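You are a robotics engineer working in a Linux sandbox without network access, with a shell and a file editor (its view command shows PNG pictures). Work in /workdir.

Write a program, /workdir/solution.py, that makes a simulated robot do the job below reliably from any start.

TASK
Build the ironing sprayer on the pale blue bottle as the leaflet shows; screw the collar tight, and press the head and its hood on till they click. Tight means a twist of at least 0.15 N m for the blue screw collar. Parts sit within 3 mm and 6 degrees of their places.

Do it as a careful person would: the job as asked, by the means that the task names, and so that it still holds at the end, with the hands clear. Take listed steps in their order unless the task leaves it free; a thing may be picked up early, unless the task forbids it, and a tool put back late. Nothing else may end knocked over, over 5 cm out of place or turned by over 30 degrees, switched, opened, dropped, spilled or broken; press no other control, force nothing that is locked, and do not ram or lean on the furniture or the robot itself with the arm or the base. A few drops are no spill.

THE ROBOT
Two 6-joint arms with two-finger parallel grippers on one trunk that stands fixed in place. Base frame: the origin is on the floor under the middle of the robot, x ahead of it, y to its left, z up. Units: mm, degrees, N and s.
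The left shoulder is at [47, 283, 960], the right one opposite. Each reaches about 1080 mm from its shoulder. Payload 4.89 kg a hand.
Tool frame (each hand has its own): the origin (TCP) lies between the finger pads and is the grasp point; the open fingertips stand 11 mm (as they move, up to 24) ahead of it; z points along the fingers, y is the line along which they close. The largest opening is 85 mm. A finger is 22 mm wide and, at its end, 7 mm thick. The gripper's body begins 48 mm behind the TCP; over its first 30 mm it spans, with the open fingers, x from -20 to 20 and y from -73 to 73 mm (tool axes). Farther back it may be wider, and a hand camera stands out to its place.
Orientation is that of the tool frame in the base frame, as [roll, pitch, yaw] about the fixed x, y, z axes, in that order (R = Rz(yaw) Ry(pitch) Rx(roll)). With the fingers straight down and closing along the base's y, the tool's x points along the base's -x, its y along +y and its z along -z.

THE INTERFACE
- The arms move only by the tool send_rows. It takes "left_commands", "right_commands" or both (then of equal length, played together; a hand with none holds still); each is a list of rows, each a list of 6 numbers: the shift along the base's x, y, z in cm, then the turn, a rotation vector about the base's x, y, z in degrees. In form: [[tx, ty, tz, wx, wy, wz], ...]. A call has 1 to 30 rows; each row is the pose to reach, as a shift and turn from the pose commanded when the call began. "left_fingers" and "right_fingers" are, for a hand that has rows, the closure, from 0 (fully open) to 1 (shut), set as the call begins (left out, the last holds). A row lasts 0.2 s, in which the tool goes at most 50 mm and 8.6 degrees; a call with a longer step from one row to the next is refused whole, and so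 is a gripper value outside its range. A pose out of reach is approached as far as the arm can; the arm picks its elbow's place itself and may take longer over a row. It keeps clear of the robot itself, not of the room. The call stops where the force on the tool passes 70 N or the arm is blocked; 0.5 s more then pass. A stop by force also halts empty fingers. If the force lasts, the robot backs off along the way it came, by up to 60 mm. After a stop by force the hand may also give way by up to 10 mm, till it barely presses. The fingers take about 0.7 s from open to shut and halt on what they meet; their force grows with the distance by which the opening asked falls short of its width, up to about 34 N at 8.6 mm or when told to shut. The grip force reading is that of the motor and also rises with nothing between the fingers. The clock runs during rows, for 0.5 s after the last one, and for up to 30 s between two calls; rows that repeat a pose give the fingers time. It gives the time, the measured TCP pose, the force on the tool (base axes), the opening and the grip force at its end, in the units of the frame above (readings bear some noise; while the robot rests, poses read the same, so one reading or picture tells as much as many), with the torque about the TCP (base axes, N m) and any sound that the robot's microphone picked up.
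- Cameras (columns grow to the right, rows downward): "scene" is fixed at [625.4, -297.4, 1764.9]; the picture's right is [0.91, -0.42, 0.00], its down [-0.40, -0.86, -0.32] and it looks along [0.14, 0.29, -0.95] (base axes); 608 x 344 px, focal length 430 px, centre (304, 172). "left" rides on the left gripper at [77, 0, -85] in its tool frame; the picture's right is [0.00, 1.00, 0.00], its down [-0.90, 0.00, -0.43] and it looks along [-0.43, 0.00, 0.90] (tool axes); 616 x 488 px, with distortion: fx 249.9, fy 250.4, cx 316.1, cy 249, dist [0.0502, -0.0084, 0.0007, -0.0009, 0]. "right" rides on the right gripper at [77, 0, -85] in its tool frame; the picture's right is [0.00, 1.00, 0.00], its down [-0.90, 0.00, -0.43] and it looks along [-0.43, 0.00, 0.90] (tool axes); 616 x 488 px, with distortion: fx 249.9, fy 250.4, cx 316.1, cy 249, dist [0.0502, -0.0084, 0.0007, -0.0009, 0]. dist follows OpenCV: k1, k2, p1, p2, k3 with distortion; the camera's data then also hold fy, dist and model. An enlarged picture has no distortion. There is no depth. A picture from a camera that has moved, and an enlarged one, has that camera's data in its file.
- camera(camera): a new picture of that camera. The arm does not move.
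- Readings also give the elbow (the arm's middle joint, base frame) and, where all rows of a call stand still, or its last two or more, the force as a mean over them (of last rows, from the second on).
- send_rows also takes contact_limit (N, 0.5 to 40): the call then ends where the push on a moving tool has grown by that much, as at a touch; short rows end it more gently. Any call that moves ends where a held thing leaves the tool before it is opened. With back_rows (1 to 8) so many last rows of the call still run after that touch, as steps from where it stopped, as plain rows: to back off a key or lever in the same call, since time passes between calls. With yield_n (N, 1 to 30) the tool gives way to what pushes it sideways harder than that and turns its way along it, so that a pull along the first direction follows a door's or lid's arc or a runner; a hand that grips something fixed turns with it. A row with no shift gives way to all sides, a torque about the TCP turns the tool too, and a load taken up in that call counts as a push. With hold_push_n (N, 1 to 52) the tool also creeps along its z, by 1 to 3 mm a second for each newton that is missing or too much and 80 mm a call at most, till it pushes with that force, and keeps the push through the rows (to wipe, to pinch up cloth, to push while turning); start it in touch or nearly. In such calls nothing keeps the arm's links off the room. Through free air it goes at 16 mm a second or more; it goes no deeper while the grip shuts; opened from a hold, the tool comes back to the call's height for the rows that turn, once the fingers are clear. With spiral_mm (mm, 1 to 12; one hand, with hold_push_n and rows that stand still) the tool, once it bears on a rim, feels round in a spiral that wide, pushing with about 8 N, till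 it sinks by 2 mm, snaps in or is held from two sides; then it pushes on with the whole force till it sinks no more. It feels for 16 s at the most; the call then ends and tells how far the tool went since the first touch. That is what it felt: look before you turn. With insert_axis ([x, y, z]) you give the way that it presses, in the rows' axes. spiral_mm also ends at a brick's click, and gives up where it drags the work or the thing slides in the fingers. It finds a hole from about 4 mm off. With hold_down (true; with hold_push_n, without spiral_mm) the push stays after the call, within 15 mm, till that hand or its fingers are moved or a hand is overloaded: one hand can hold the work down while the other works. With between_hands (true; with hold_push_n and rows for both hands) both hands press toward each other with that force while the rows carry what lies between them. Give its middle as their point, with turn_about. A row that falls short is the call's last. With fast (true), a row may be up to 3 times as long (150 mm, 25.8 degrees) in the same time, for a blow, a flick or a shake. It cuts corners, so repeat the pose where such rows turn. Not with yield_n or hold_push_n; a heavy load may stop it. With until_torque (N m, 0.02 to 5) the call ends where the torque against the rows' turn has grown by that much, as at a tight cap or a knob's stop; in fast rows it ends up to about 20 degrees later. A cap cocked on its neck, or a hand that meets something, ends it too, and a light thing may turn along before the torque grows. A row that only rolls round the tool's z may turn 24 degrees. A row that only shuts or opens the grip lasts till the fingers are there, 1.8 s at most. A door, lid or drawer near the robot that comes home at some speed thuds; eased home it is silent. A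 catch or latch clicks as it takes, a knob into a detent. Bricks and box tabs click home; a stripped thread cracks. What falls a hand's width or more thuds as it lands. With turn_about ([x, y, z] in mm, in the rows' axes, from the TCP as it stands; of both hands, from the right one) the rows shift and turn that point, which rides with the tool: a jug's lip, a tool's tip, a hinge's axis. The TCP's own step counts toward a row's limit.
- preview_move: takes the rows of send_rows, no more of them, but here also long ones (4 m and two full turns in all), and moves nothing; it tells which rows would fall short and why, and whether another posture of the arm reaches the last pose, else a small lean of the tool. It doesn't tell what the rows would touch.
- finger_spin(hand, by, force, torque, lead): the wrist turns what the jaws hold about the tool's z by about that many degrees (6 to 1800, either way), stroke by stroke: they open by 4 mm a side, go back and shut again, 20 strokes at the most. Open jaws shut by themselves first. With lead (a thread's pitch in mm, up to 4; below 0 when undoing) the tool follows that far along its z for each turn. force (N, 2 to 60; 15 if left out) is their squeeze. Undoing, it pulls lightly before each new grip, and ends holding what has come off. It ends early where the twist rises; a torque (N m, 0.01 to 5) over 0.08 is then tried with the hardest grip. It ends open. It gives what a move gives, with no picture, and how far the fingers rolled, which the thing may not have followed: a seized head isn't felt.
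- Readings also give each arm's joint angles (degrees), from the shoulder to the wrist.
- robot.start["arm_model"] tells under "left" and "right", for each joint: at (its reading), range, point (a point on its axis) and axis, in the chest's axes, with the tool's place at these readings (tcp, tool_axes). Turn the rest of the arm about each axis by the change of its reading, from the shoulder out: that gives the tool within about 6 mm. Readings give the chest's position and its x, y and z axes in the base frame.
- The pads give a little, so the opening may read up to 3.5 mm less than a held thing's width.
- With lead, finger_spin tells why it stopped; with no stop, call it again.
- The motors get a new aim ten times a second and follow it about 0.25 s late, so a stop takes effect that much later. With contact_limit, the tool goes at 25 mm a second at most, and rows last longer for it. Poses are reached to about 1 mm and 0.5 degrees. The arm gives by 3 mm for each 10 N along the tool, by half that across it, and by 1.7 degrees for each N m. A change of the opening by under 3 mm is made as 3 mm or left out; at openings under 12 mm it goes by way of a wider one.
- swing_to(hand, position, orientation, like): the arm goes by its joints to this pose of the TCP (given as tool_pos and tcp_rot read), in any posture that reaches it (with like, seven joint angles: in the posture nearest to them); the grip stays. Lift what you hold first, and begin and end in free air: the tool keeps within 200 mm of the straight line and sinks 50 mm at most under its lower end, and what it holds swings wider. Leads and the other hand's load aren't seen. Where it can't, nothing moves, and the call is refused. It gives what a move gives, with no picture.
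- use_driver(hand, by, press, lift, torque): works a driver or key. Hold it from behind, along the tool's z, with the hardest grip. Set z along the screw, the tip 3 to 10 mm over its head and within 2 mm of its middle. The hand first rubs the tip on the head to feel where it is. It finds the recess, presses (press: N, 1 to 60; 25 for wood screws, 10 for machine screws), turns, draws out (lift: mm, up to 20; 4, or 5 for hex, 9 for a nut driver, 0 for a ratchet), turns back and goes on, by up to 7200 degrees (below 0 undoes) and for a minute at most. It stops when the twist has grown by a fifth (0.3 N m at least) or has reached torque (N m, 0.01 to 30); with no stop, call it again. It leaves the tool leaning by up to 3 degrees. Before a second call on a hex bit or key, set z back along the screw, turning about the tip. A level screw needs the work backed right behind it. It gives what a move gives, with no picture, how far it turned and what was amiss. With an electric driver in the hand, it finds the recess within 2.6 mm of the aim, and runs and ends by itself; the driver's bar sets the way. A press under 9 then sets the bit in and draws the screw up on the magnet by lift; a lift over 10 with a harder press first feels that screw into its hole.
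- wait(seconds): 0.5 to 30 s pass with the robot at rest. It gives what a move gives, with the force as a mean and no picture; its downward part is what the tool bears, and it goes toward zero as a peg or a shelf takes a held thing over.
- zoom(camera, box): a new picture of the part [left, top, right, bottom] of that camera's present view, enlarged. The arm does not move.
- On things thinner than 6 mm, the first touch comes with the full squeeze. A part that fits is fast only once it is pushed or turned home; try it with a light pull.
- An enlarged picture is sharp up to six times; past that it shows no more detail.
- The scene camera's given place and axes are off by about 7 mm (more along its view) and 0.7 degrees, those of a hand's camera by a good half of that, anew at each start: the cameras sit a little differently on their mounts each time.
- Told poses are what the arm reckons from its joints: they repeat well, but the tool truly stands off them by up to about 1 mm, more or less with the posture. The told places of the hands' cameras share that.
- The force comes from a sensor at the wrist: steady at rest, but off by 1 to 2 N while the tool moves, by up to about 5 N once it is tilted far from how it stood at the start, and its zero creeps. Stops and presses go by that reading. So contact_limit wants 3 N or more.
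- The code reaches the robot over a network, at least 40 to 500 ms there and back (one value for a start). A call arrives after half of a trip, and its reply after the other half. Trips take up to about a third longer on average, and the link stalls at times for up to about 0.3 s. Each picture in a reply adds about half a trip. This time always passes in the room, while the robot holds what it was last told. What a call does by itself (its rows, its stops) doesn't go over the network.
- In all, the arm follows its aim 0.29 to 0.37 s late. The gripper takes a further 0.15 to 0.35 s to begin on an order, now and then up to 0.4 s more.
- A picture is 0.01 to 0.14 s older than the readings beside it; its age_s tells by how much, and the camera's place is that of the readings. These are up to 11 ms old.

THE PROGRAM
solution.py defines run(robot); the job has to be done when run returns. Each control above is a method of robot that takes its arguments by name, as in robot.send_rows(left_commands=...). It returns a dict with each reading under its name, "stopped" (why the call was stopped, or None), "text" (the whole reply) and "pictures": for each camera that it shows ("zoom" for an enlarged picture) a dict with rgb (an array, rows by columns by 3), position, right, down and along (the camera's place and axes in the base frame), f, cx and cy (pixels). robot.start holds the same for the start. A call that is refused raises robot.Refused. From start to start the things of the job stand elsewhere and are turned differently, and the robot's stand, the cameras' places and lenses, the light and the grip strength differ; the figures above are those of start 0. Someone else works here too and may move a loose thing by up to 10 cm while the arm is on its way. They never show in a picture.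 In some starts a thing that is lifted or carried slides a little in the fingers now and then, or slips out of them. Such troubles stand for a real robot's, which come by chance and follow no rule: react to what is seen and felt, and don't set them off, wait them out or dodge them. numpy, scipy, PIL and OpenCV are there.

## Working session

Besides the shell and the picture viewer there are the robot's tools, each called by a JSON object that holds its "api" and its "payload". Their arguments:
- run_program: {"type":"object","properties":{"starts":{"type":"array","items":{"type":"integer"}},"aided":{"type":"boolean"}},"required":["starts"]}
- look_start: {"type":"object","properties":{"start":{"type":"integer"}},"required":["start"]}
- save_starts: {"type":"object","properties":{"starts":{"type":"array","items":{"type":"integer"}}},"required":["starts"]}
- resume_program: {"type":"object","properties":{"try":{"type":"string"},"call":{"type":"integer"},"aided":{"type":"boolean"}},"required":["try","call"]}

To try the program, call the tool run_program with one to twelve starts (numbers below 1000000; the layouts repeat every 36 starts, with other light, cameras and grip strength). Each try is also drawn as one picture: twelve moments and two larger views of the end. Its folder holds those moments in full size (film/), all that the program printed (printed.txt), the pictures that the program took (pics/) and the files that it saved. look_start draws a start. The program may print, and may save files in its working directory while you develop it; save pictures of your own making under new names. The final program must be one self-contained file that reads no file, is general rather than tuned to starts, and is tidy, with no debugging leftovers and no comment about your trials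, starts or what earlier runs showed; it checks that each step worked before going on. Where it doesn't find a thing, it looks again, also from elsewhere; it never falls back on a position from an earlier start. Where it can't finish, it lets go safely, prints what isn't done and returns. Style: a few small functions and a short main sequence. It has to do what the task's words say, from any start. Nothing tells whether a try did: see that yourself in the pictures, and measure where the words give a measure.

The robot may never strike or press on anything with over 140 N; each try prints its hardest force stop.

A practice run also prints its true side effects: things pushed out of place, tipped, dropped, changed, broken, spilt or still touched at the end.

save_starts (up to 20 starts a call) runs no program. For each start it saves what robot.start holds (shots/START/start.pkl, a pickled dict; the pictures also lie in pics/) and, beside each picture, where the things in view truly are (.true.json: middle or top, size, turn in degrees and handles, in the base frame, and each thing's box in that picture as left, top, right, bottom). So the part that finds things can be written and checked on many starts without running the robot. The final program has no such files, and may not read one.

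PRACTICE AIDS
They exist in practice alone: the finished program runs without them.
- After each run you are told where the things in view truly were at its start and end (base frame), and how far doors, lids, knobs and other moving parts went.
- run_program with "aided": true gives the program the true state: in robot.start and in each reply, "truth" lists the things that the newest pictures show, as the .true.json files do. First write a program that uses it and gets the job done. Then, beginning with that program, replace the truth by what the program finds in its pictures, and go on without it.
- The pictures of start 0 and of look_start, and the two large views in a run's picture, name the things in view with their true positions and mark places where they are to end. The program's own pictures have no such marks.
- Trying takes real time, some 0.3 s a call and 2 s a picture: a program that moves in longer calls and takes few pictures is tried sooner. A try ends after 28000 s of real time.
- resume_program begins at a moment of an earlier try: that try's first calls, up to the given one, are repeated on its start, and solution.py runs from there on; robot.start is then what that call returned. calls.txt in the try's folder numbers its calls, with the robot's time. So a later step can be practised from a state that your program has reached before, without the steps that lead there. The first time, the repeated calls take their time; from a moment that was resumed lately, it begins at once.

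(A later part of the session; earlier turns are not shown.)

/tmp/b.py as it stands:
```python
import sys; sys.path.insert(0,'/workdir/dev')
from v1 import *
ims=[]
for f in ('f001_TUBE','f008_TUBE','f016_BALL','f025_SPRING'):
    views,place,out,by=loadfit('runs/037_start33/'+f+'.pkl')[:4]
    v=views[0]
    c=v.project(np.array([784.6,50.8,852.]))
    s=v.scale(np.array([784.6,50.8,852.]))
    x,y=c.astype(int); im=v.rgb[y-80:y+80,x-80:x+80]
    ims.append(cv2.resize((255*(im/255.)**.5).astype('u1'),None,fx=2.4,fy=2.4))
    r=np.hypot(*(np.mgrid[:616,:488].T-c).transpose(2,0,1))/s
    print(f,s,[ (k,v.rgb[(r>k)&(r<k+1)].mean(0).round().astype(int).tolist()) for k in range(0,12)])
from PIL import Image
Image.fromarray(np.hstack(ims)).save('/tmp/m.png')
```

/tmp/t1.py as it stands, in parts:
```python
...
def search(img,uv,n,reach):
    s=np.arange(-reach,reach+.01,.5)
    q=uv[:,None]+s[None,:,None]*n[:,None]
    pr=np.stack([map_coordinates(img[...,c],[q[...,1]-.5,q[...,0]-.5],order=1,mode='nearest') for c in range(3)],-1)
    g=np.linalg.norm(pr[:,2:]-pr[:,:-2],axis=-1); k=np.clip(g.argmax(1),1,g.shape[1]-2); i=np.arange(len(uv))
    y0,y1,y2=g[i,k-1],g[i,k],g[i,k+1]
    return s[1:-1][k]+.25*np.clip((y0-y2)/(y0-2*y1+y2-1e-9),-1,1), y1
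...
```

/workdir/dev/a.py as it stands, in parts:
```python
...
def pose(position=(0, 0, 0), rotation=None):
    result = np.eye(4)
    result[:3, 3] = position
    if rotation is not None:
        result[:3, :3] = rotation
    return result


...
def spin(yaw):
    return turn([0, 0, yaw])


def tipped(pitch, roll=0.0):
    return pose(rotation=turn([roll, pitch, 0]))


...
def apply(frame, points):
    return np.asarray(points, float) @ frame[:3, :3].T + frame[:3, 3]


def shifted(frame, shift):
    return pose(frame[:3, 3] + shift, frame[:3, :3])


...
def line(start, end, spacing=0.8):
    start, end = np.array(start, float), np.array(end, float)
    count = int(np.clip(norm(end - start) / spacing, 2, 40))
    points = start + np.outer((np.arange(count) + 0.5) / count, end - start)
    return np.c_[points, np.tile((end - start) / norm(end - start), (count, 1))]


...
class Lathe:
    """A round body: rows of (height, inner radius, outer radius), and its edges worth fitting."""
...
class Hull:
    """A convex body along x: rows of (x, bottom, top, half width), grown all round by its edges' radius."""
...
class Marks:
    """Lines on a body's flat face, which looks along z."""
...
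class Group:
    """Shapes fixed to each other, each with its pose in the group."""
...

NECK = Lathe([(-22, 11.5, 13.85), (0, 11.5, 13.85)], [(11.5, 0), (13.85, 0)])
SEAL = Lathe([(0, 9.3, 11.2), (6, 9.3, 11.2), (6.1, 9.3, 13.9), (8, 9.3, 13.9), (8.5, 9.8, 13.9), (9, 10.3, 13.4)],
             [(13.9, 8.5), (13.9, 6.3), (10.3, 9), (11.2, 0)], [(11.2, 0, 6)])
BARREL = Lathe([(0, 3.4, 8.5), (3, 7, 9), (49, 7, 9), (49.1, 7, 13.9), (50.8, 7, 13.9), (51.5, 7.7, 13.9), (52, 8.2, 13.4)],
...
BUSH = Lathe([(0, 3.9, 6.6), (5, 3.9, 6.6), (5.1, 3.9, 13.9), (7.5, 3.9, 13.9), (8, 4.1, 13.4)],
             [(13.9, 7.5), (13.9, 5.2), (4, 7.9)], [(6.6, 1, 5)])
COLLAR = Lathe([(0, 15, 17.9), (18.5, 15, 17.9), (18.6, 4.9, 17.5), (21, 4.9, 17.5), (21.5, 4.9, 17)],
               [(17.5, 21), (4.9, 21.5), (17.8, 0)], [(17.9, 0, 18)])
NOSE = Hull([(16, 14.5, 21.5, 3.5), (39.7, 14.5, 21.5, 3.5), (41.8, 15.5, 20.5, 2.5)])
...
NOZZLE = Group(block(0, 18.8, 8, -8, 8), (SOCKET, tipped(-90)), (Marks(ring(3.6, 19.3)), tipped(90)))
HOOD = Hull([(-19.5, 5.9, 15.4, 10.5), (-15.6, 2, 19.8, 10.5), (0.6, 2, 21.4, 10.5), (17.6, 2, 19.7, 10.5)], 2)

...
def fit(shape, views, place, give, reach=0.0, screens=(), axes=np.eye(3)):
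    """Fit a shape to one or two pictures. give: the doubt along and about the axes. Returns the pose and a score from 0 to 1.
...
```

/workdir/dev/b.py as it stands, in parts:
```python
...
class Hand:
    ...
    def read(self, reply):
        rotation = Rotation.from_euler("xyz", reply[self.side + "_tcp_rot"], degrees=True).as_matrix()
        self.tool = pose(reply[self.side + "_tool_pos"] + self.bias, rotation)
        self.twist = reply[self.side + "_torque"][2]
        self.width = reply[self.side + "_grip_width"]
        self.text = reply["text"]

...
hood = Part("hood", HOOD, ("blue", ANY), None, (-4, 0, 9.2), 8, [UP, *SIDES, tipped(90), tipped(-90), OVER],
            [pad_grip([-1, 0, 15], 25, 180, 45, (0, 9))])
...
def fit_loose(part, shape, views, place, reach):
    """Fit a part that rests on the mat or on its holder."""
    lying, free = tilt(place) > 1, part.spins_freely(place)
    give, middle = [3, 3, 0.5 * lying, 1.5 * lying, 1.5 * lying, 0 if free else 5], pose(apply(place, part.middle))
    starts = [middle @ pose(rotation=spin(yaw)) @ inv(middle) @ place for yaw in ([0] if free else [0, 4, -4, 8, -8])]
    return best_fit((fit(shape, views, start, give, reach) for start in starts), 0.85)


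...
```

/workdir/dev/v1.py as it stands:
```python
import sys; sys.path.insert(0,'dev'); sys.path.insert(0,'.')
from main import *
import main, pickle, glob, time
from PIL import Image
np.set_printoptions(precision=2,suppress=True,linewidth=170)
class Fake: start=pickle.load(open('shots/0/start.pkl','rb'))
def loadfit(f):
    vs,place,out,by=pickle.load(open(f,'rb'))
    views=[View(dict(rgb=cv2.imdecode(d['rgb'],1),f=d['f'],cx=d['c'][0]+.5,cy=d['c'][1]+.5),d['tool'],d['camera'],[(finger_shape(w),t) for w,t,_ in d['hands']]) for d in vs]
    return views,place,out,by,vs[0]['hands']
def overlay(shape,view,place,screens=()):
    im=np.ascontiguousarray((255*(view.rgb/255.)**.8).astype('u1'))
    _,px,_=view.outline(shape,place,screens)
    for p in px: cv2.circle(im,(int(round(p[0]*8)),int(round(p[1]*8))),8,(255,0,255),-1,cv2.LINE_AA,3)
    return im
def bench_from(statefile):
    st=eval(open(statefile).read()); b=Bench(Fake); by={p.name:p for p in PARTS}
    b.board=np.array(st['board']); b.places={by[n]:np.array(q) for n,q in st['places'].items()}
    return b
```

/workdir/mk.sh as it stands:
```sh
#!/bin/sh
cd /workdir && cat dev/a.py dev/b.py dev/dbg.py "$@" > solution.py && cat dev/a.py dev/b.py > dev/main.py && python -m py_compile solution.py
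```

```bash
cd /workdir && cat dev/x3.py; ls runs/040_start12 | head -50; ls runs/040_start12/pics | head -30; ls dev; grep -n -B3 -A8 'inspect' runs/039_start8/log.txt | head -80
```

```text
def go_on(b):
    h=b.right
    for name,(x,y,z),views in SPOTS:
        for k,(swing,lean) in enumerate(views):
            h.travel(h.vantage([x,y,z],h.toward(pose([x,y,z]))+swing,lean,200)); v=h.look([x,y,z],30)
            pickle.dump(([dict(rgb=cv2.imencode('.jpg',v.rgb,[1,96])[1],f=v.focal,c=v.centre,camera=v.camera,tool=v.tool,hands=v.hands)],pose([x,y,z]),pose([x,y,z]),name),open(f'v_{name}{k}.pkl','wb'))
            Image.fromarray(v.rgb).save(f'v_{name}{k}.jpg',quality=90)
SPOTS=[('hood',(731,-43,774),[(s,-30) for s in (-140,-90,-40,10,60,110,150)])]
calls.txt
film
film.png
log.txt
pics
printed.txt
solution.py
trace.txt
v_hood0.jpg
v_hood0.pkl
v_hood1.jpg
v_hood1.pkl
v_hood2.jpg
v_hood2.pkl
v_hood3.jpg
v_hood3.pkl
v_hood4.jpg
v_hood4.pkl
v_hood5.jpg
v_hood5.pkl
v_hood6.jpg
v_hood6.pkl
864_zoom.json
864_zoom.png
866_zoom.json
866_zoom.png
868_zoom.json
868_zoom.png
870_zoom.json
870_zoom.png
872_zoom.json
872_zoom.png
874_zoom.json
874_zoom.png
876_zoom.json
876_zoom.png
a.py
a_v1.py
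a_v2.py
a_v3.py
b.py
b_v1.py
b_v2.py
b_v3.py
base.py
core.py
core_v1.py
dbg.py
debug.py
dry.py
e0.py
e1.py
e2.py
exp.py
main.py
mont.py
n1.py
r1.py
r2.py
r3.py
r4.py
s1.py
t1.py
t2.py
t3.py
t4.py
t5.py
t6.py
t7.py
u1.py
u2.py
v1.py
v2.py
views_head.pkl
views_hood.pkl
w.py
x1.py
x2.py
x3.py
x_survey.py
62-== stand_back c273 579s
63-== lower_in collar c279 586s
64-  survey 11 right c281 collar:0.91x6[-46, -114] head:1.29x1 trigger:1.21x1 nozzle:1.44x1 hood:0.94x2[-39, -347]
65:  inspect collar n=6 [888.3  -63.59 783.28] up=[ 0.01 -0.   -1.  ] yaw=-0 s=0.79
66-   T blue screw collar [888.0, -64.0, 773.0] 105.0 0 [762.0, 783.0]
67-== reposition collar c285 601s
68-  take collar right [] w=36.0 yaw=12 lean=44 room=8
69-  f031_COLLAR take c288: [888.47 -63.82 783.1 ] d=[ 0.16 -0.23 -0.18] up=[ 0.33 -0.19] yaw=12.0 s=0.82
70-  survey 12 right c305 collar:0.93x4[-153, -183] head:1.27x1 trigger:1.21x1 nozzle:1.46x1 hood:0.94x4[-39, -347]
71:  inspect collar n=3 [ 782.36 -131.9   779.56] up=[-1.   -0.   -0.01] yaw=-217 s=0.82
72-   T blue screw collar [774.0, -126.0, 779.0] 54.0 90 [757.0, 801.0]
73-  take collar right [1] w=35.8 yaw=-37 lean=45 room=8
74-  f033_COLLAR take c313: [ 782.62 -132.64  779.46] d=[ 0.26 -0.74 -0.1 ] up=[-45.96  34.21] yaw=154.8 s=0.78
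75-  f034_COLLAR take c313: [ 782.75 -132.6   779.42] d=[-0.03 -1.31 -0.14] up=[-46.15  33.96] yaw=140.5 s=0.76
76-  f035_COLLAR take c313: [ 782.79 -132.66  779.41] d=[ 0.9  -0.18 -0.15] up=[-46.09  34.03] yaw=151.8 s=0.75
77-  f036_COLLAR take c313: [ 784.   -132.13  779.28] d=[ 0.84 -1.48 -0.28] up=[-49.25  29.24] yaw=-30.7 s=0.51
78-  f037_COLLAR take c313: [ 782.01 -134.03  779.38] d=[ 0.62 -1.   -0.18] up=[-41.81  39.15] yaw=-43.1 s=0.49
79-  f038_grp find_axis c328: [935.21  49.55 887.15] d=[ 0.07 -0.39  0.  ] up=[0. 0.] yaw=-0.0 s=0.69
```

```bash
cd /workdir && python - <<'E'
import re
a=open('dev/a.py').read()
a=a.replace("""[(13.9, 8.5), (13.9, 6.3), (10.3, 9), (11.2, 0)], [(11.2, 0, 6)])""","""[(13.9, 8.5), (13.9, 6.3), (10.3, 9), (11.2, 0), (9.3, 0)], [(11.2, 0, 6)])""")
a=a.replace("""[(13.9, 7.5), (13.9, 5.2), (4, 7.9)], [(6.6, 1, 5)])""","""[(13.9, 7.5), (13.9, 5.2), (4, 7.9), (6.6, 0.3), (3.9, 0)], [(6.6, 1, 5)])""")
a=a.replace("""COLLAR = Lathe([(0, 15, 17.9), (18.5, 15, 17.9), (18.6, 4.9, 17.5), (21, 4.9, 17.5), (21.5, 4.9, 17)],
               [(17.5, 21), (4.9, 21.5), (17.8, 0)], [(17.9, 0, 18)])""","""COLLAR = Lathe([(0, 15.8, 17.9), (1.5, 14.3, 17.9), (18.5, 14.3, 17.9), (18.6, 4.9, 17.5), (21, 4.9, 17.5), (21.5, 4.9, 17)],
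               [(17.5, 21), (4.9, 21.5), (17.8, 0), (14.3, 1.5), (14.3, 18.5)], [(17.9, 0, 18)])""")
a=a.replace("""HOOD = Hull([(-19.5, 5.9, 15.4, 10.5), (-15.6, 2, 19.8, 10.5), (0.6, 2, 21.4, 10.5), (17.6, 2, 19.7, 10.5)], 2)""",
"""HOOD = Group(Hull([(-19.5, 6.6, 15.4, 10.5), (-16.1, 2, 19.8, 10.5), (0.6, 2, 21.6, 10.5), (17.6, 2, 19.7, 10.5)], 2),
             (slot(-18, 16, 9.35, 0), tipped(180)), (slot(-1, -18.3, 9.35, 19.6), tipped(90)))""")
a=a.replace("""NECK = Lathe(""","""def slot(mouth, end, half, z):
    \"\"\"The three sides of an opening in a flat face.\"\"\"
    corners = [(mouth, half, z), (end, half, z), (end, -half, z), (mouth, -half, z)]
    return Marks(*[line(*ends) for ends in zip(corners, corners[1:])])


NECK = Lathe(""")
open('dev/a.py','w').write(a)
b=open('dev/b.py').read()
b=b.replace("""    give, middle = [3, 3, 0.5 * lying, 1.5 * lying, 1.5 * lying, 0 if free else 5], pose(apply(place, part.middle))
""","""    give = [3, 3, 0.5 * (lying or len(views) > 1), 1.5 * lying, 1.5 * lying, 0 if free else 5]
    middle = pose(apply(place, part.middle))
""")
open('dev/b.py','w').write(b)
E
./mk.sh; cat dev/v2.py | head -40; cat > dev/v3.py <<'E'
from v1 import *
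vs=[loadfit(f'runs/040_start12/v_hood{k}.pkl')[0][0] for k in range(7)]
for pair in [(2,4),(1,3),(3,5),(0,2),(4,6)]:
    views=[vs[k] for k in pair]; out=f'{pair}'
    for i,rest in enumerate(hood.rests):
        if i not in (0,1,2,5): continue
        best=[]
        for yaw in range(0,360,15):
            p=pose([731,-43,762.3],spin(yaw))@rest; p=shifted(p,(np.array([731,-43,0])-apply(p,hood.middle))*[1,1,0])
            g=[3,3,.5,1.5*(i>0),1.5*(i>0),5]
            q,s=fit(HOOD,views,p,g,5); best.append((round(s,2),yaw))
        out+=f' rest{i} {sorted(best)[::-1][:2]}'
    print(out,flush=True)
E
python dev/v3.py
```

```text
from v1 import *
b=bench_from('runs/031_start29/state0480.txt')
_fit=main.fit; S=[]
def f(*a,**k):
    r=_fit(*a,**k); S.append(round(r[1],2)); return r
main.fit=f; ims=[]
for fn in sorted(glob.glob('runs/033_start29/f*.pkl')):
    views,place,out,by,hands=loadfit(fn)
    if by!='measure_head': continue
    held=hands[0][1]@inv(hands[0][2]); S.clear(); t=time.time()
    try: r=measure_head(b,views,[trigger],[(NOZZLE,held)])
    except Trouble as e: r=[]; print(e)
    p=b.places[head]; print(fn[-12:],p[:3,3],'pitch/roll',np.degrees(p[2,:2]),round(nose_heading(b),1),len(r),round(b.slack.get(trigger,9),1),len(S),max(S[:-3]),S[-3:],f'{time.time()-t:.0f}s')
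    if fn[-12:-8] in('f007','f021','f031'): ims.append(np.hstack([overlay(head_group(b,[trigger]),v,p,[(NOZZLE,held)]) for v in views]))
Image.fromarray(np.vstack(ims)).save('/tmp/m.jpg')
(2, 4) rest0 [(0.52, 120), (0.5, 135)] rest1 [(0.8, 315), (0.5, 135)] rest2 [(0.61, 135), (0.54, 315)] rest5 [(0.59, 315), (0.54, 135)]
(1, 3) rest0 [(0.53, 120), (0.48, 300)] rest1 [(0.92, 315), (0.54, 135)] rest2 [(0.55, 315), (0.54, 135)] rest5 [(0.48, 135), (0.45, 315)]
(3, 5) rest0 [(0.56, 315), (0.45, 135)] rest1 [(0.91, 315), (0.55, 135)] rest2 [(0.66, 135), (0.53, 315)] rest5 [(0.49, 135), (0.46, 315)]
(0, 2) rest0 [(0.56, 315), (0.54, 135)] rest1 [(0.83, 315), (0.53, 135)] rest2 [(0.63, 135), (0.61, 315)] rest5 [(0.53, 315), (0.53, 135)]
(4, 6) rest0 [(0.54, 135), (0.51, 315)] rest1 [(0.77, 315), (0.54, 135)] rest2 [(0.69, 135), (0.56, 315)] rest5 [(0.54, 315), (0.51, 135)]
```

```bash
cd /workdir && python - <<'E'
import re,glob,collections
import numpy as np
d=collections.defaultdict(list)
for f in glob.glob('runs/039_*/trace.txt'):
    for l in open(f):
        m=re.search(r'w=([\d.]+) g=([\d.-]+)',l); w,g=float(m[1]),float(m[2])
        d[int(w//3)*3].append(g)
for k in sorted(d): 
    v=np.array(d[k]); h=np.histogram(v,[-9,.5,1,2,3,4,6,8,12,20,99])[0]; print(k,h)
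E
grep -h 'Trouble' runs/03[69]*/printed.txt | sort | uniq -c
```

```text
0 [1 0 0 0 0 0 0 0 0 0]
6 [ 0  0  0  0  0  0  0 33 11 47]
9 [1 0 0 0 0 0 0 0 0 0]
12 [  5   0   0   0   0   0   0  13 107   0]
15 [ 94   0   0   0   0   0   0   0  40 103]
18 [44  0  0  0  0  0  0  0  0 27]
21 [100   0   0   0   0   0   0   0   0   0]
24 [116   0   0   0   0   0   0   4  14  50]
27 [138   0   0   0   0   0   2  38  75   0]
30 [13  0  0  0  0  0  0  0  0  0]
33 [ 77   0   0   0   0   0   0   0 109 115]
36 [248   0   0   0   0   0   0   0  13   8]
39 [10  0  0  0  0  0  0  0  0 19]
42 [45  0  0  0  0  0  0  0  0  0]
45 [316   0   0   0   0   0   0   0   0   0]
48 [202   0   0   0   0   0   0   0   0   0]
57 [63  0  0  0  0  0  0  0  0  0]
60 [45  0  0  0  0  0  0  0  5  0]
63 [30  0  0  0  0  0  0 15  5  0]
66 [6 0 0 0 0 0 6 6 0 0]
69 [3 0 0 0 0 0 1 0 0 0]
72 [3 0 0 0 0 0 0 0 0 0]
75 [12  0  0  0  0  0  0  0  0  0]
78 [9 0 0 0 0 0 0 0 0 0]
84 [598   0   0   0   0   0   0   0   0   0]
      1 Trouble: stopped in row 3 (left hand): the held thing left the tool; the commanded pose is now the measured one
      1 Trouble: stopped in row 7 (right hand): the held thing left the tool; the commanded pose is now the measured one
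      1 Trouble: stopped in row 9 (left hand): the held thing left the tool; the commanded pose is now the measured one
      4 Trouble: the barrel was not found
      6 Trouble: the collar does not go in
      1 Trouble: the collar is not where it was seen
      3 Trouble: the dip tube does not go in
      1 Trouble: the hood is not where it was seen
      1 Trouble: the nozzle does not go onto the nose
      7 Trouble: the part is not in the fingers as it should be
      6 Trouble: the seal was not found
      1 Trouble: the spring is not where it was seen
      2 Trouble: the trigger is not seen in its place
      7 Trouble: the trigger was not found
```

```bash
cd /workdir && grep -l 'does not go onto\|not seen in its place' runs/03[69]*/printed.txt; for r in 039_start13 039_start24 039_start3 039_start29; do echo "--- $r"; sed -n '/== slide_on trigger/,/== press_hood/p' runs/$r/log.txt | grep -v 'measure_held\|survey\|   T \| take c' | cut -c1-150 | head -48; done
```

```text
runs/036_start12/printed.txt
runs/036_start33/printed.txt
runs/039_start3/printed.txt
--- 039_start13
== slide_on trigger c433 1004s
  heading 62.0
  HEAD c440 [0.63 0.32 0.27] nod=1.1 roll=0.2 yaw=61.9 slack {} [0.89, 0.89, 0.89]
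  take trigger right [2] w=16.0 yaw=-90 lean=45 room=8
  HEAD c459 [0.13 0.59 0.78] nod=1.2 roll=0.4 yaw=61.9 slack {} [0.93, 0.92, 0.93]
  offset [-64.96  -0.05  60.73]
  lean -0.31
  HEAD c465 [0.21 0.3  0.55] nod=1.3 roll=0.3 yaw=61.8 slack {} [0.93, 0.93, 0.93]
  offset [32.09  0.38  0.06]
  lean -0.32
  HEAD c474 [0.14 0.68 0.51] nod=1.1 roll=0.5 yaw=61.9 slack {} [0.93, 0.93, 0.93]
  offset [20.    0.26  0.19]
  lean -0.38
  HEAD c480 [-0.17 -0.07  0.61] nod=-0.1 roll=0.4 yaw=61.2 slack {} [0.88, 0.88, 0.88]
  offset [8.72 0.02 0.13]
  lean -0.63
  HEAD c486 [-0.35 -0.67  0.73] nod=-0.4 roll=0.8 yaw=61.3 slack {} [0.85, 0.85, 0.85]
  offset [ 0.3   0.52 -0.  ]
== slide_on nozzle c490 1119s
  heading 62.0
  HEAD c497 [0.26 0.58 0.45] nod=1.9 roll=1.1 yaw=61.6 slack {'trigger': 0.0} [0.83, 0.92, 0.86, 0.84]
  take nozzle right [0] w=16.0 yaw=-90 lean=45 room=8
  HEAD c516 [0.06 0.93 0.98] nod=1.6 roll=0.9 yaw=61.9 slack {'trigger': 0.1} [0.89, 0.95, 0.9, 0.88]
  offset [-64.96  -0.59  35.28]
  lean -0.37
  HEAD c522 [0.6  1.29 0.58] nod=1.4 roll=1.2 yaw=62.1 slack {'trigger': -0.4} [0.85, 0.93, 0.83, 0.77]
  offset [21.05 -0.15  0.57]
  lean -0.43
  HEAD c531 [0.28 0.52 0.63] nod=1.2 roll=1.1 yaw=61.8 slack {'trigger': -0.0} [0.74, 0.91, 0.79, 0.84]
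  offset [11.74 -0.52  0.47]
  lean -0.46
  HEAD c537 [ 0.61 -0.17  0.57] nod=1.9 roll=0.7 yaw=63.3 slack {'trigger': 0.1} [0.93, 0.95, 0.91, 0.9]
  offset [0.11 0.3  0.38]
== press_hood hood c541 1215s
--- 039_start24
== slide_on trigger c459 1134s
  heading 89.0
  HEAD c466 [-0.11  0.27  0.38] nod=0.4 roll=1.2 yaw=89.5 slack {} [0.88, 0.88, 0.88]
  take trigger right [0] w=16.0 yaw=-90 lean=28 room=8
  HEAD c484 [0.48 0.01 0.53] nod=0.4 roll=0.0 yaw=89.5 slack {} [0.87, 0.87, 0.87]
  offset [-64.47  -1.16  60.95]
  lean 0.45
  HEAD c490 [ 0.24 -0.03  0.71] nod=0.4 roll=0.2 yaw=89.6 slack {} [0.83, 0.83, 0.83]
  offset [30.83 -0.77  0.2 ]
  lean 0.36
  HEAD c499 [ 0.26 -0.24  0.59] nod=-0.6 roll=0.1 yaw=89.5 slack {} [0.89, 0.89, 0.89]
  offset [20.92 -0.19 -0.6 ]
  lean 0.34
  HEAD c505 [-0.09 -0.67  0.88] nod=-1.3 roll=0.4 yaw=89.6 slack {} [0.85, 0.85, 0.86]
  offset [ 9.14 -0.06 -0.43]
  lean -5.79
  HEAD c512 [-0.58 -0.51  1.4 ] nod=-1.7 roll=-0.0 yaw=89.6 slack {} [0.87, 0.87, 0.87]
  offset [ 8.05 -0.56 -0.33]
  lean -6.51
  HEAD c519 [-0.37  0.06  2.85] nod=-1.3 roll=-0.7 yaw=89.5 slack {} [0.86, 0.87, 0.87]
  offset [ 8.71 -0.61 -0.21]
  lean -1.33
  HEAD c526 [-0.82  1.89  3.22] nod=-0.7 roll=0.3 yaw=90.5 slack {} [0.81, 0.81, 0.81]
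  offset [ 2.44 -0.16 -0.21]
== slide_on nozzle c530 1295s
  heading 89.0
  HEAD c537 [0.12 1.19 0.93] nod=3.5 roll=0.6 yaw=91.1 slack {'trigger': 2.6} [0.56, 0.61, 0.84, 0.92, 0.78, 0.84]
  take nozzle right [0] w=16.0 yaw=-90 lean=45 room=8
  HEAD c558 [0.03 1.33 0.94] nod=3.4 roll=0.8 yaw=91.0 slack {'trigger': 2.5} [0.84, 0.9, 0.87, 0.86]
  offset [-65.33   0.17  35.37]
  lean -0.23
  HEAD c564 [-0.16  1.42  0.89] nod=3.3 roll=0.6 yaw=91.1 slack {'trigger': 2.4} [0.84, 0.87, 0.76, 0.83]
  offset [21.32 -0.34  0.49]
  lean -2.94
  HEAD c572 [-0.04  1.38  0.86] nod=4.1 roll=0.6 yaw=90.9 slack {'trigger': 2.5} [0.79, 0.85, 0.7, 0.81]
  offset [15.43 -0.11  0.77]
  lean -0.2
  HEAD c581 [0.14 0.81 0.94] nod=3.3 roll=0.9 yaw=90.7 slack {'trigger': 2.4} [0.81, 0.84, 0.75, 0.81]
  offset [11.21 -0.07  0.81]
  lean -1.18
  HEAD c588 [-1.43  0.96  1.4 ] nod=2.8 roll=1.6 yaw=91.9 slack {'trigger': 0.2} [0.68, 0.79, 0.92, 0.74]
  offset [ 0.71 -2.08  0.14]
== press_hood hood c592 1493s
--- 039_start3
== slide_on trigger c443 1033s
  heading 47.0
  HEAD c450 [0.15 0.55 0.3 ] nod=-0.6 roll=-0.3 yaw=47.0 slack {} [0.85, 0.85, 0.85]
  take trigger right [2] w=16.0 yaw=-90 lean=45 room=8
  HEAD c472 [0.79 0.1  0.72] nod=-0.4 roll=-0.3 yaw=47.0 slack {} [0.88, 0.87, 0.88]
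  offset [-65.28  -0.    61.09]
  lean -0.53
  HEAD c478 [0.65 0.57 0.54] nod=-0.3 roll=0.2 yaw=46.8 slack {} [0.85, 0.86, 0.85]
  offset [30.54  0.1  -0.15]
  lean -0.56
  HEAD c485 [0.16 0.14 0.73] nod=-1.1 roll=0.5 yaw=47.2 slack {} [0.85, 0.85, 0.85]
  offset [21.18 -0.17  0.03]
  lean -0.53
  HEAD c491 [ 0.18 -0.02  0.75] nod=-1.9 roll=0.7 yaw=47.8 slack {} [0.87, 0.87, 0.87]
  offset [ 9.27 -0.36  0.04]
  lean -0.79
  HEAD c497 [-0.15 -0.53  1.  ] nod=-3.3 roll=0.4 yaw=48.5 slack {} [0.85, 0.85, 0.85]
  offset [1.09 0.69 0.48]
== slide_on nozzle c501 1147s
  heading 47.0
  HEAD c508 [0.84 1.05 0.81] nod=1.9 roll=-0.0 yaw=48.5 slack {'trigger': -0.1} [0.42, 0.67, 0.9, 0.8, 0.85]
  take nozzle right [0] w=16.0 yaw=-90 lean=45 room=8
  HEAD c527 [1.53 1.23 0.76] nod=1.9 roll=0.3 yaw=48.6 slack {'trigger': -0.0} [0.86, 0.87, 0.86, 0.85]
  offset [-65.43   0.88  34.63]
  lean -0.88
  HEAD c533 [1.63 1.33 0.63] nod=2.0 roll=0.1 yaw=48.4 slack {'trigger': -0.4} [0.84, 0.83, 0.84, 0.8]
  offset [20.66 -0.19 -0.03]
  lean -1.12
  HEAD c540 [ 0.48 -0.67  0.65] nod=1.8 roll=0.1 yaw=49.0 slack {'trigger': 0.0} [0.81, 0.86, 0.86, 0.86]
  offset [12.85 -0.2   0.11]
  lean -11.92
!! measure_head c547: the trigger is not seen in its place
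!! offset_on_head c547: the trigger is not seen in its place
!! slide_on c548: the trigger is not seen in its place
== stand_back c548 1292s
== slide_on trigger c553 1324s
  heading 47.0
  HEAD c558 [-1.34 -0.12  2.  ] nod=9.0 roll=0.6 yaw=48.3 slack {} [0.29, 0.26, 0.34, 0.23, 0.25, 0.19, 0.27, 0.2, 0.29, 0.2, 0.32, 0.31, 0.22, 0.29, 
== handle_head c558 1352s
  HEAD c576 [1.13 0.85 0.5 ] nod=2.7 roll=-1.1 yaw=46.1 slack {} [0.79, 0.78, 0.78]
== find_on_bottle trigger c604 1523s
  HEAD c609 [0.92 1.03 0.79] nod=2.6 roll=-1.0 yaw=46.0 slack {} [0.76, 0.76, 0.76]
  f068_TRIGGER find_on_bottle c611: [902.65 118.75 930.3 ] d=[ 1.34  1.6  -0.1 ] up=[1.7  2.51] yaw=46.1 s=0.86
== slide_on nozzle c611 1534s
  heading 47.0
  HEAD c617 [0.76 1.05 1.05] nod=2.9 roll=-0.7 yaw=46.1 slack {'trigger': 1.9} [0.83, 0.89, 0.85, 0.86]
  inspect nozzle n=12 [ 732.86 -101.7   781.6 ] up=[-1. -0. -0.] yaw=-106 s=0.86
== reposition nozzle c624 1560s
--- 039_start29
== slide_on trigger c413 1024s
  heading 38.0
  HEAD c420 [ 0.05 -0.16  0.61] nod=2.0 roll=-0.0 yaw=38.1 slack {} [0.93, 0.93, 0.93]
  take trigger right [2] w=16.0 yaw=-90 lean=45 room=8
  HEAD c442 [-0.23 -0.38  0.61] nod=2.1 roll=-0.3 yaw=38.1 slack {} [0.96, 0.96, 0.96]
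  offset [-64.75  -0.17  61.43]
  lean 0.06
  HEAD c448 [-0.45  0.05  1.08] nod=2.2 roll=-0.0 yaw=38.0 slack {} [0.99, 0.98, 0.98]
  offset [30.32 -0.92 -0.05]
  lean 0.04
  HEAD c455 [-0.63 -0.17  1.21] nod=1.9 roll=0.4 yaw=37.4 slack {} [0.98, 0.98, 0.98]
  offset [20.91  0.04  0.07]
  lean 0.07
  HEAD c461 [-0.49  0.32  1.13] nod=2.0 roll=-0.2 yaw=36.8 slack {} [0.96, 0.96, 0.96]
  offset [ 8.38 -0.02  0.01]
  lean 0.02
  HEAD c467 [-0.89 -0.31  1.25] nod=1.0 roll=0.2 yaw=37.0 slack {} [0.98, 0.97, 0.97]
  offset [ 0.17  0.01 -0.23]
== slide_on nozzle c471 1161s
  heading 38.0
  HEAD c478 [0.52 0.13 0.83] nod=3.3 roll=0.1 yaw=37.0 slack {'trigger': 0.2} [0.86, 0.93, 0.76, 0.86]
  take nozzle right [0] w=16.0 yaw=-90 lean=45 room=5
  HEAD c495 [0.03 0.55 1.01] nod=3.4 roll=0.3 yaw=37.0 slack {'trigger': 0.2} [0.88, 0.93, 0.89, 0.88]
  offset [-65.22  -0.24  34.19]
  lean 0.01
  HEAD c501 [0.01 0.94 1.19] nod=3.3 roll=0.6 yaw=37.3 slack {'trigger': -0.0} [0.87, 0.92, 0.81, 0.83]
  offset [20.8   0.03 -0.13]
  lean -0.75
  HEAD c509 [0.24 0.78 1.1 ] nod=4.0 roll=0.4 yaw=37.4 slack {'trigger': 0.4} [0.8, 0.97, 0.83, 0.88]
  offset [11.21  0.35  0.81]
  lean -0.17
  HEAD c515 [-0.64  0.68  1.25] nod=2.7 roll=0.4 yaw=37.9 slack {'trigger': 0.1} [0.84, 0.94, 0.89, 0.89]
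  offset [-0.04 -0.85  0.2 ]
== press_hood hood c519 1343s
```

```bash
cd /workdir && sed -n '/== slide_on trigger/,/== slide_on nozzle/p' runs/039_start24/log.txt | cut -c1-170; awk '$1>=497 && $1<=530' runs/039_start24/trace.txt | cut -c1-200
```

```text
== slide_on trigger c459 1134s
  heading 89.0
  HEAD c466 [-0.11  0.27  0.38] nod=0.4 roll=1.2 yaw=89.5 slack {} [0.88, 0.88, 0.88]
   T blue trigger [775.0, -119.0, 806.0] -90.0 0 [779.0, 834.0]
   T red spray nozzle [775.0, -205.0, 784.0] -90.0 0 [776.0, 792.0]
   T white spray head [785.0, 11.0, 926.0] -91.0 1 [912.0, 940.0]
   T blue head hood [657.0, -154.0, 773.0] -175.0 0 [762.0, 785.0]
   T pale blue sprayer bottle [785.0, 0.0, 824.0] -91.0 0 [762.0, 887.0]
  survey 12 right c469 trigger:1.30x1 nozzle:1.51x1 hood:0.95x2[-128, -154]
  take trigger right [0] w=16.0 yaw=-90 lean=28 room=8
  f051_grp take c472: [ 774.88 -123.83  826.42] d=[0.3  0.01 0.  ] up=[0. 0.] yaw=89.9 s=0.73
  f052_grp take c472: [ 774.92 -123.54  826.42] d=[0.06 0.29 0.  ] up=[0. 0.] yaw=91.9 s=0.57
  f053_grp take c472: [ 774.88 -123.52  826.42] d=[0.59 0.31 0.  ] up=[0. 0.] yaw=89.9 s=0.66
  f054_grp take c472: [ 775.05 -123.37  826.42] d=[-0.09  0.42  0.  ] up=[0. 0.] yaw=93.3 s=0.53
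  f055_grp take c472: [ 774.81 -123.4   826.42] d=[0.8  0.39 0.  ] up=[0. 0.] yaw=87.9 s=0.60
  HEAD c484 [0.48 0.01 0.53] nod=0.4 roll=0.0 yaw=89.5 slack {} [0.87, 0.87, 0.87]
  f057_grp measure_held c486: d=[-0.51 -0.01  0.81] r=[-0.11  0.75  0.02] s=0.89
  offset [-64.47  -1.16  60.95]
  lean 0.45
  HEAD c490 [ 0.24 -0.03  0.71] nod=0.4 roll=0.2 yaw=89.6 slack {} [0.83, 0.83, 0.83]
  f059_grp measure_held c492: d=[ 0.02  0.01 -0.09] r=[0.61 0.28 0.08] s=0.80
  offset [30.83 -0.77  0.2 ]
  lean 0.36
  HEAD c499 [ 0.26 -0.24  0.59] nod=-0.6 roll=0.1 yaw=89.5 slack {} [0.89, 0.89, 0.89]
  f061_grp measure_held c501: d=[-0.44  0.29  0.48] r=[ 0.16 -0.02  0.05] s=0.88
  offset [20.92 -0.19 -0.6 ]
  lean 0.34
  HEAD c505 [-0.09 -0.67  0.88] nod=-1.3 roll=0.4 yaw=89.6 slack {} [0.85, 0.85, 0.86]
  f063_grp measure_held c507: d=[-0.07 -0.04  0.04] r=[ 0.02  0.08 -0.02] s=0.84
  offset [ 9.14 -0.06 -0.43]
  lean -5.79
  HEAD c512 [-0.58 -0.51  1.4 ] nod=-1.7 roll=-0.0 yaw=89.6 slack {} [0.87, 0.87, 0.87]
  f065_grp measure_held c514: d=[ 0.34 -0.01 -0.36] r=[ 0.09 -0.11 -0.18] s=0.88
  offset [ 8.05 -0.56 -0.33]
  lean -6.51
  HEAD c519 [-0.37  0.06  2.85] nod=-1.3 roll=-0.7 yaw=89.5 slack {} [0.86, 0.87, 0.87]
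  f067_grp measure_held c521: d=[ 0.08  0.   -0.08] r=[-0.01  0.11 -0.06] s=0.89
  offset [ 8.71 -0.61 -0.21]
  lean -1.33
  HEAD c526 [-0.82  1.89  3.22] nod=-0.7 roll=0.3 yaw=90.5 slack {} [0.81, 0.81, 0.81]
  f069_grp measure_held c528: d=[-0.05 -0.05  0.06] r=[ 0.1  -0.23 -0.13] s=0.88
  offset [ 2.44 -0.16 -0.21]
== slide_on nozzle c530 1295s
502 move<glide right n=6 [784.8, 33.4, 955.3] [179.5, -26.5, 89.5] F=[1.3, -0.8, 0.6] T=[-0.03, 0.19, 0.09] w=16.1 g=23.1
508 move<glide right n=5 [784.8, 23.8, 956.2] [179.5, -26.5, 89.6] F=[1.0, 0.2, 1.1] T=[-0.08, 0.15, 0.08] w=16.1 g=23.3
510 move<glide right n=5 [784.6, 32.2, 955.6] [179.5, -26.5, 89.5] F=[1.1, -1.6, 0.7] T=[0.07, 0.16, 0.08] w=16.1 g=23.2
515 move<glide right n=4 [784.7, 24.0, 957.2] [179.5, -26.6, 89.6] F=[1.6, 0.3, 2.0] T=[-0.06, 0.19, 0.12] w=16.1 g=22.8
517 move<glide right n=5 [784.7, 33.5, 956.9] [179.5, -26.5, 89.5] F=[1.0, -1.2, 0.3] T=[-0.01, 0.13, 0.07] w=16.1 g=23.3
522 move<glide right n=5 [783.7, 24.1, 957.4] [179.5, -26.5, 89.6] F=[0.6, -0.6, 1.3] T=[-0.07, 0.1, 0.06] w=16.1 g=23.6
524 move<glide right n=3 [783.7, 29.3, 956.9] [179.5, -26.5, 89.5] F=[0.8, -1.0, 1.0] T=[-0.04, 0.1, 0.07] w=16.1 g=22.9
529 open_to<release right n=2 [783.7, 29.2, 957.0] [179.5, -26.5, 89.5] F=[1.2, -1.0, 1.5] T=[-0.02, 0.15, 0.09] w=27.3 g=0.0
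530 move<release right n=4 [783.6, 29.0, 992.4] [179.5, -26.5, 89.5] F=[0.9, -0.8, 0.9] T=[-0.01, 0.13, 0.07] w=27.3 g=0.0
```

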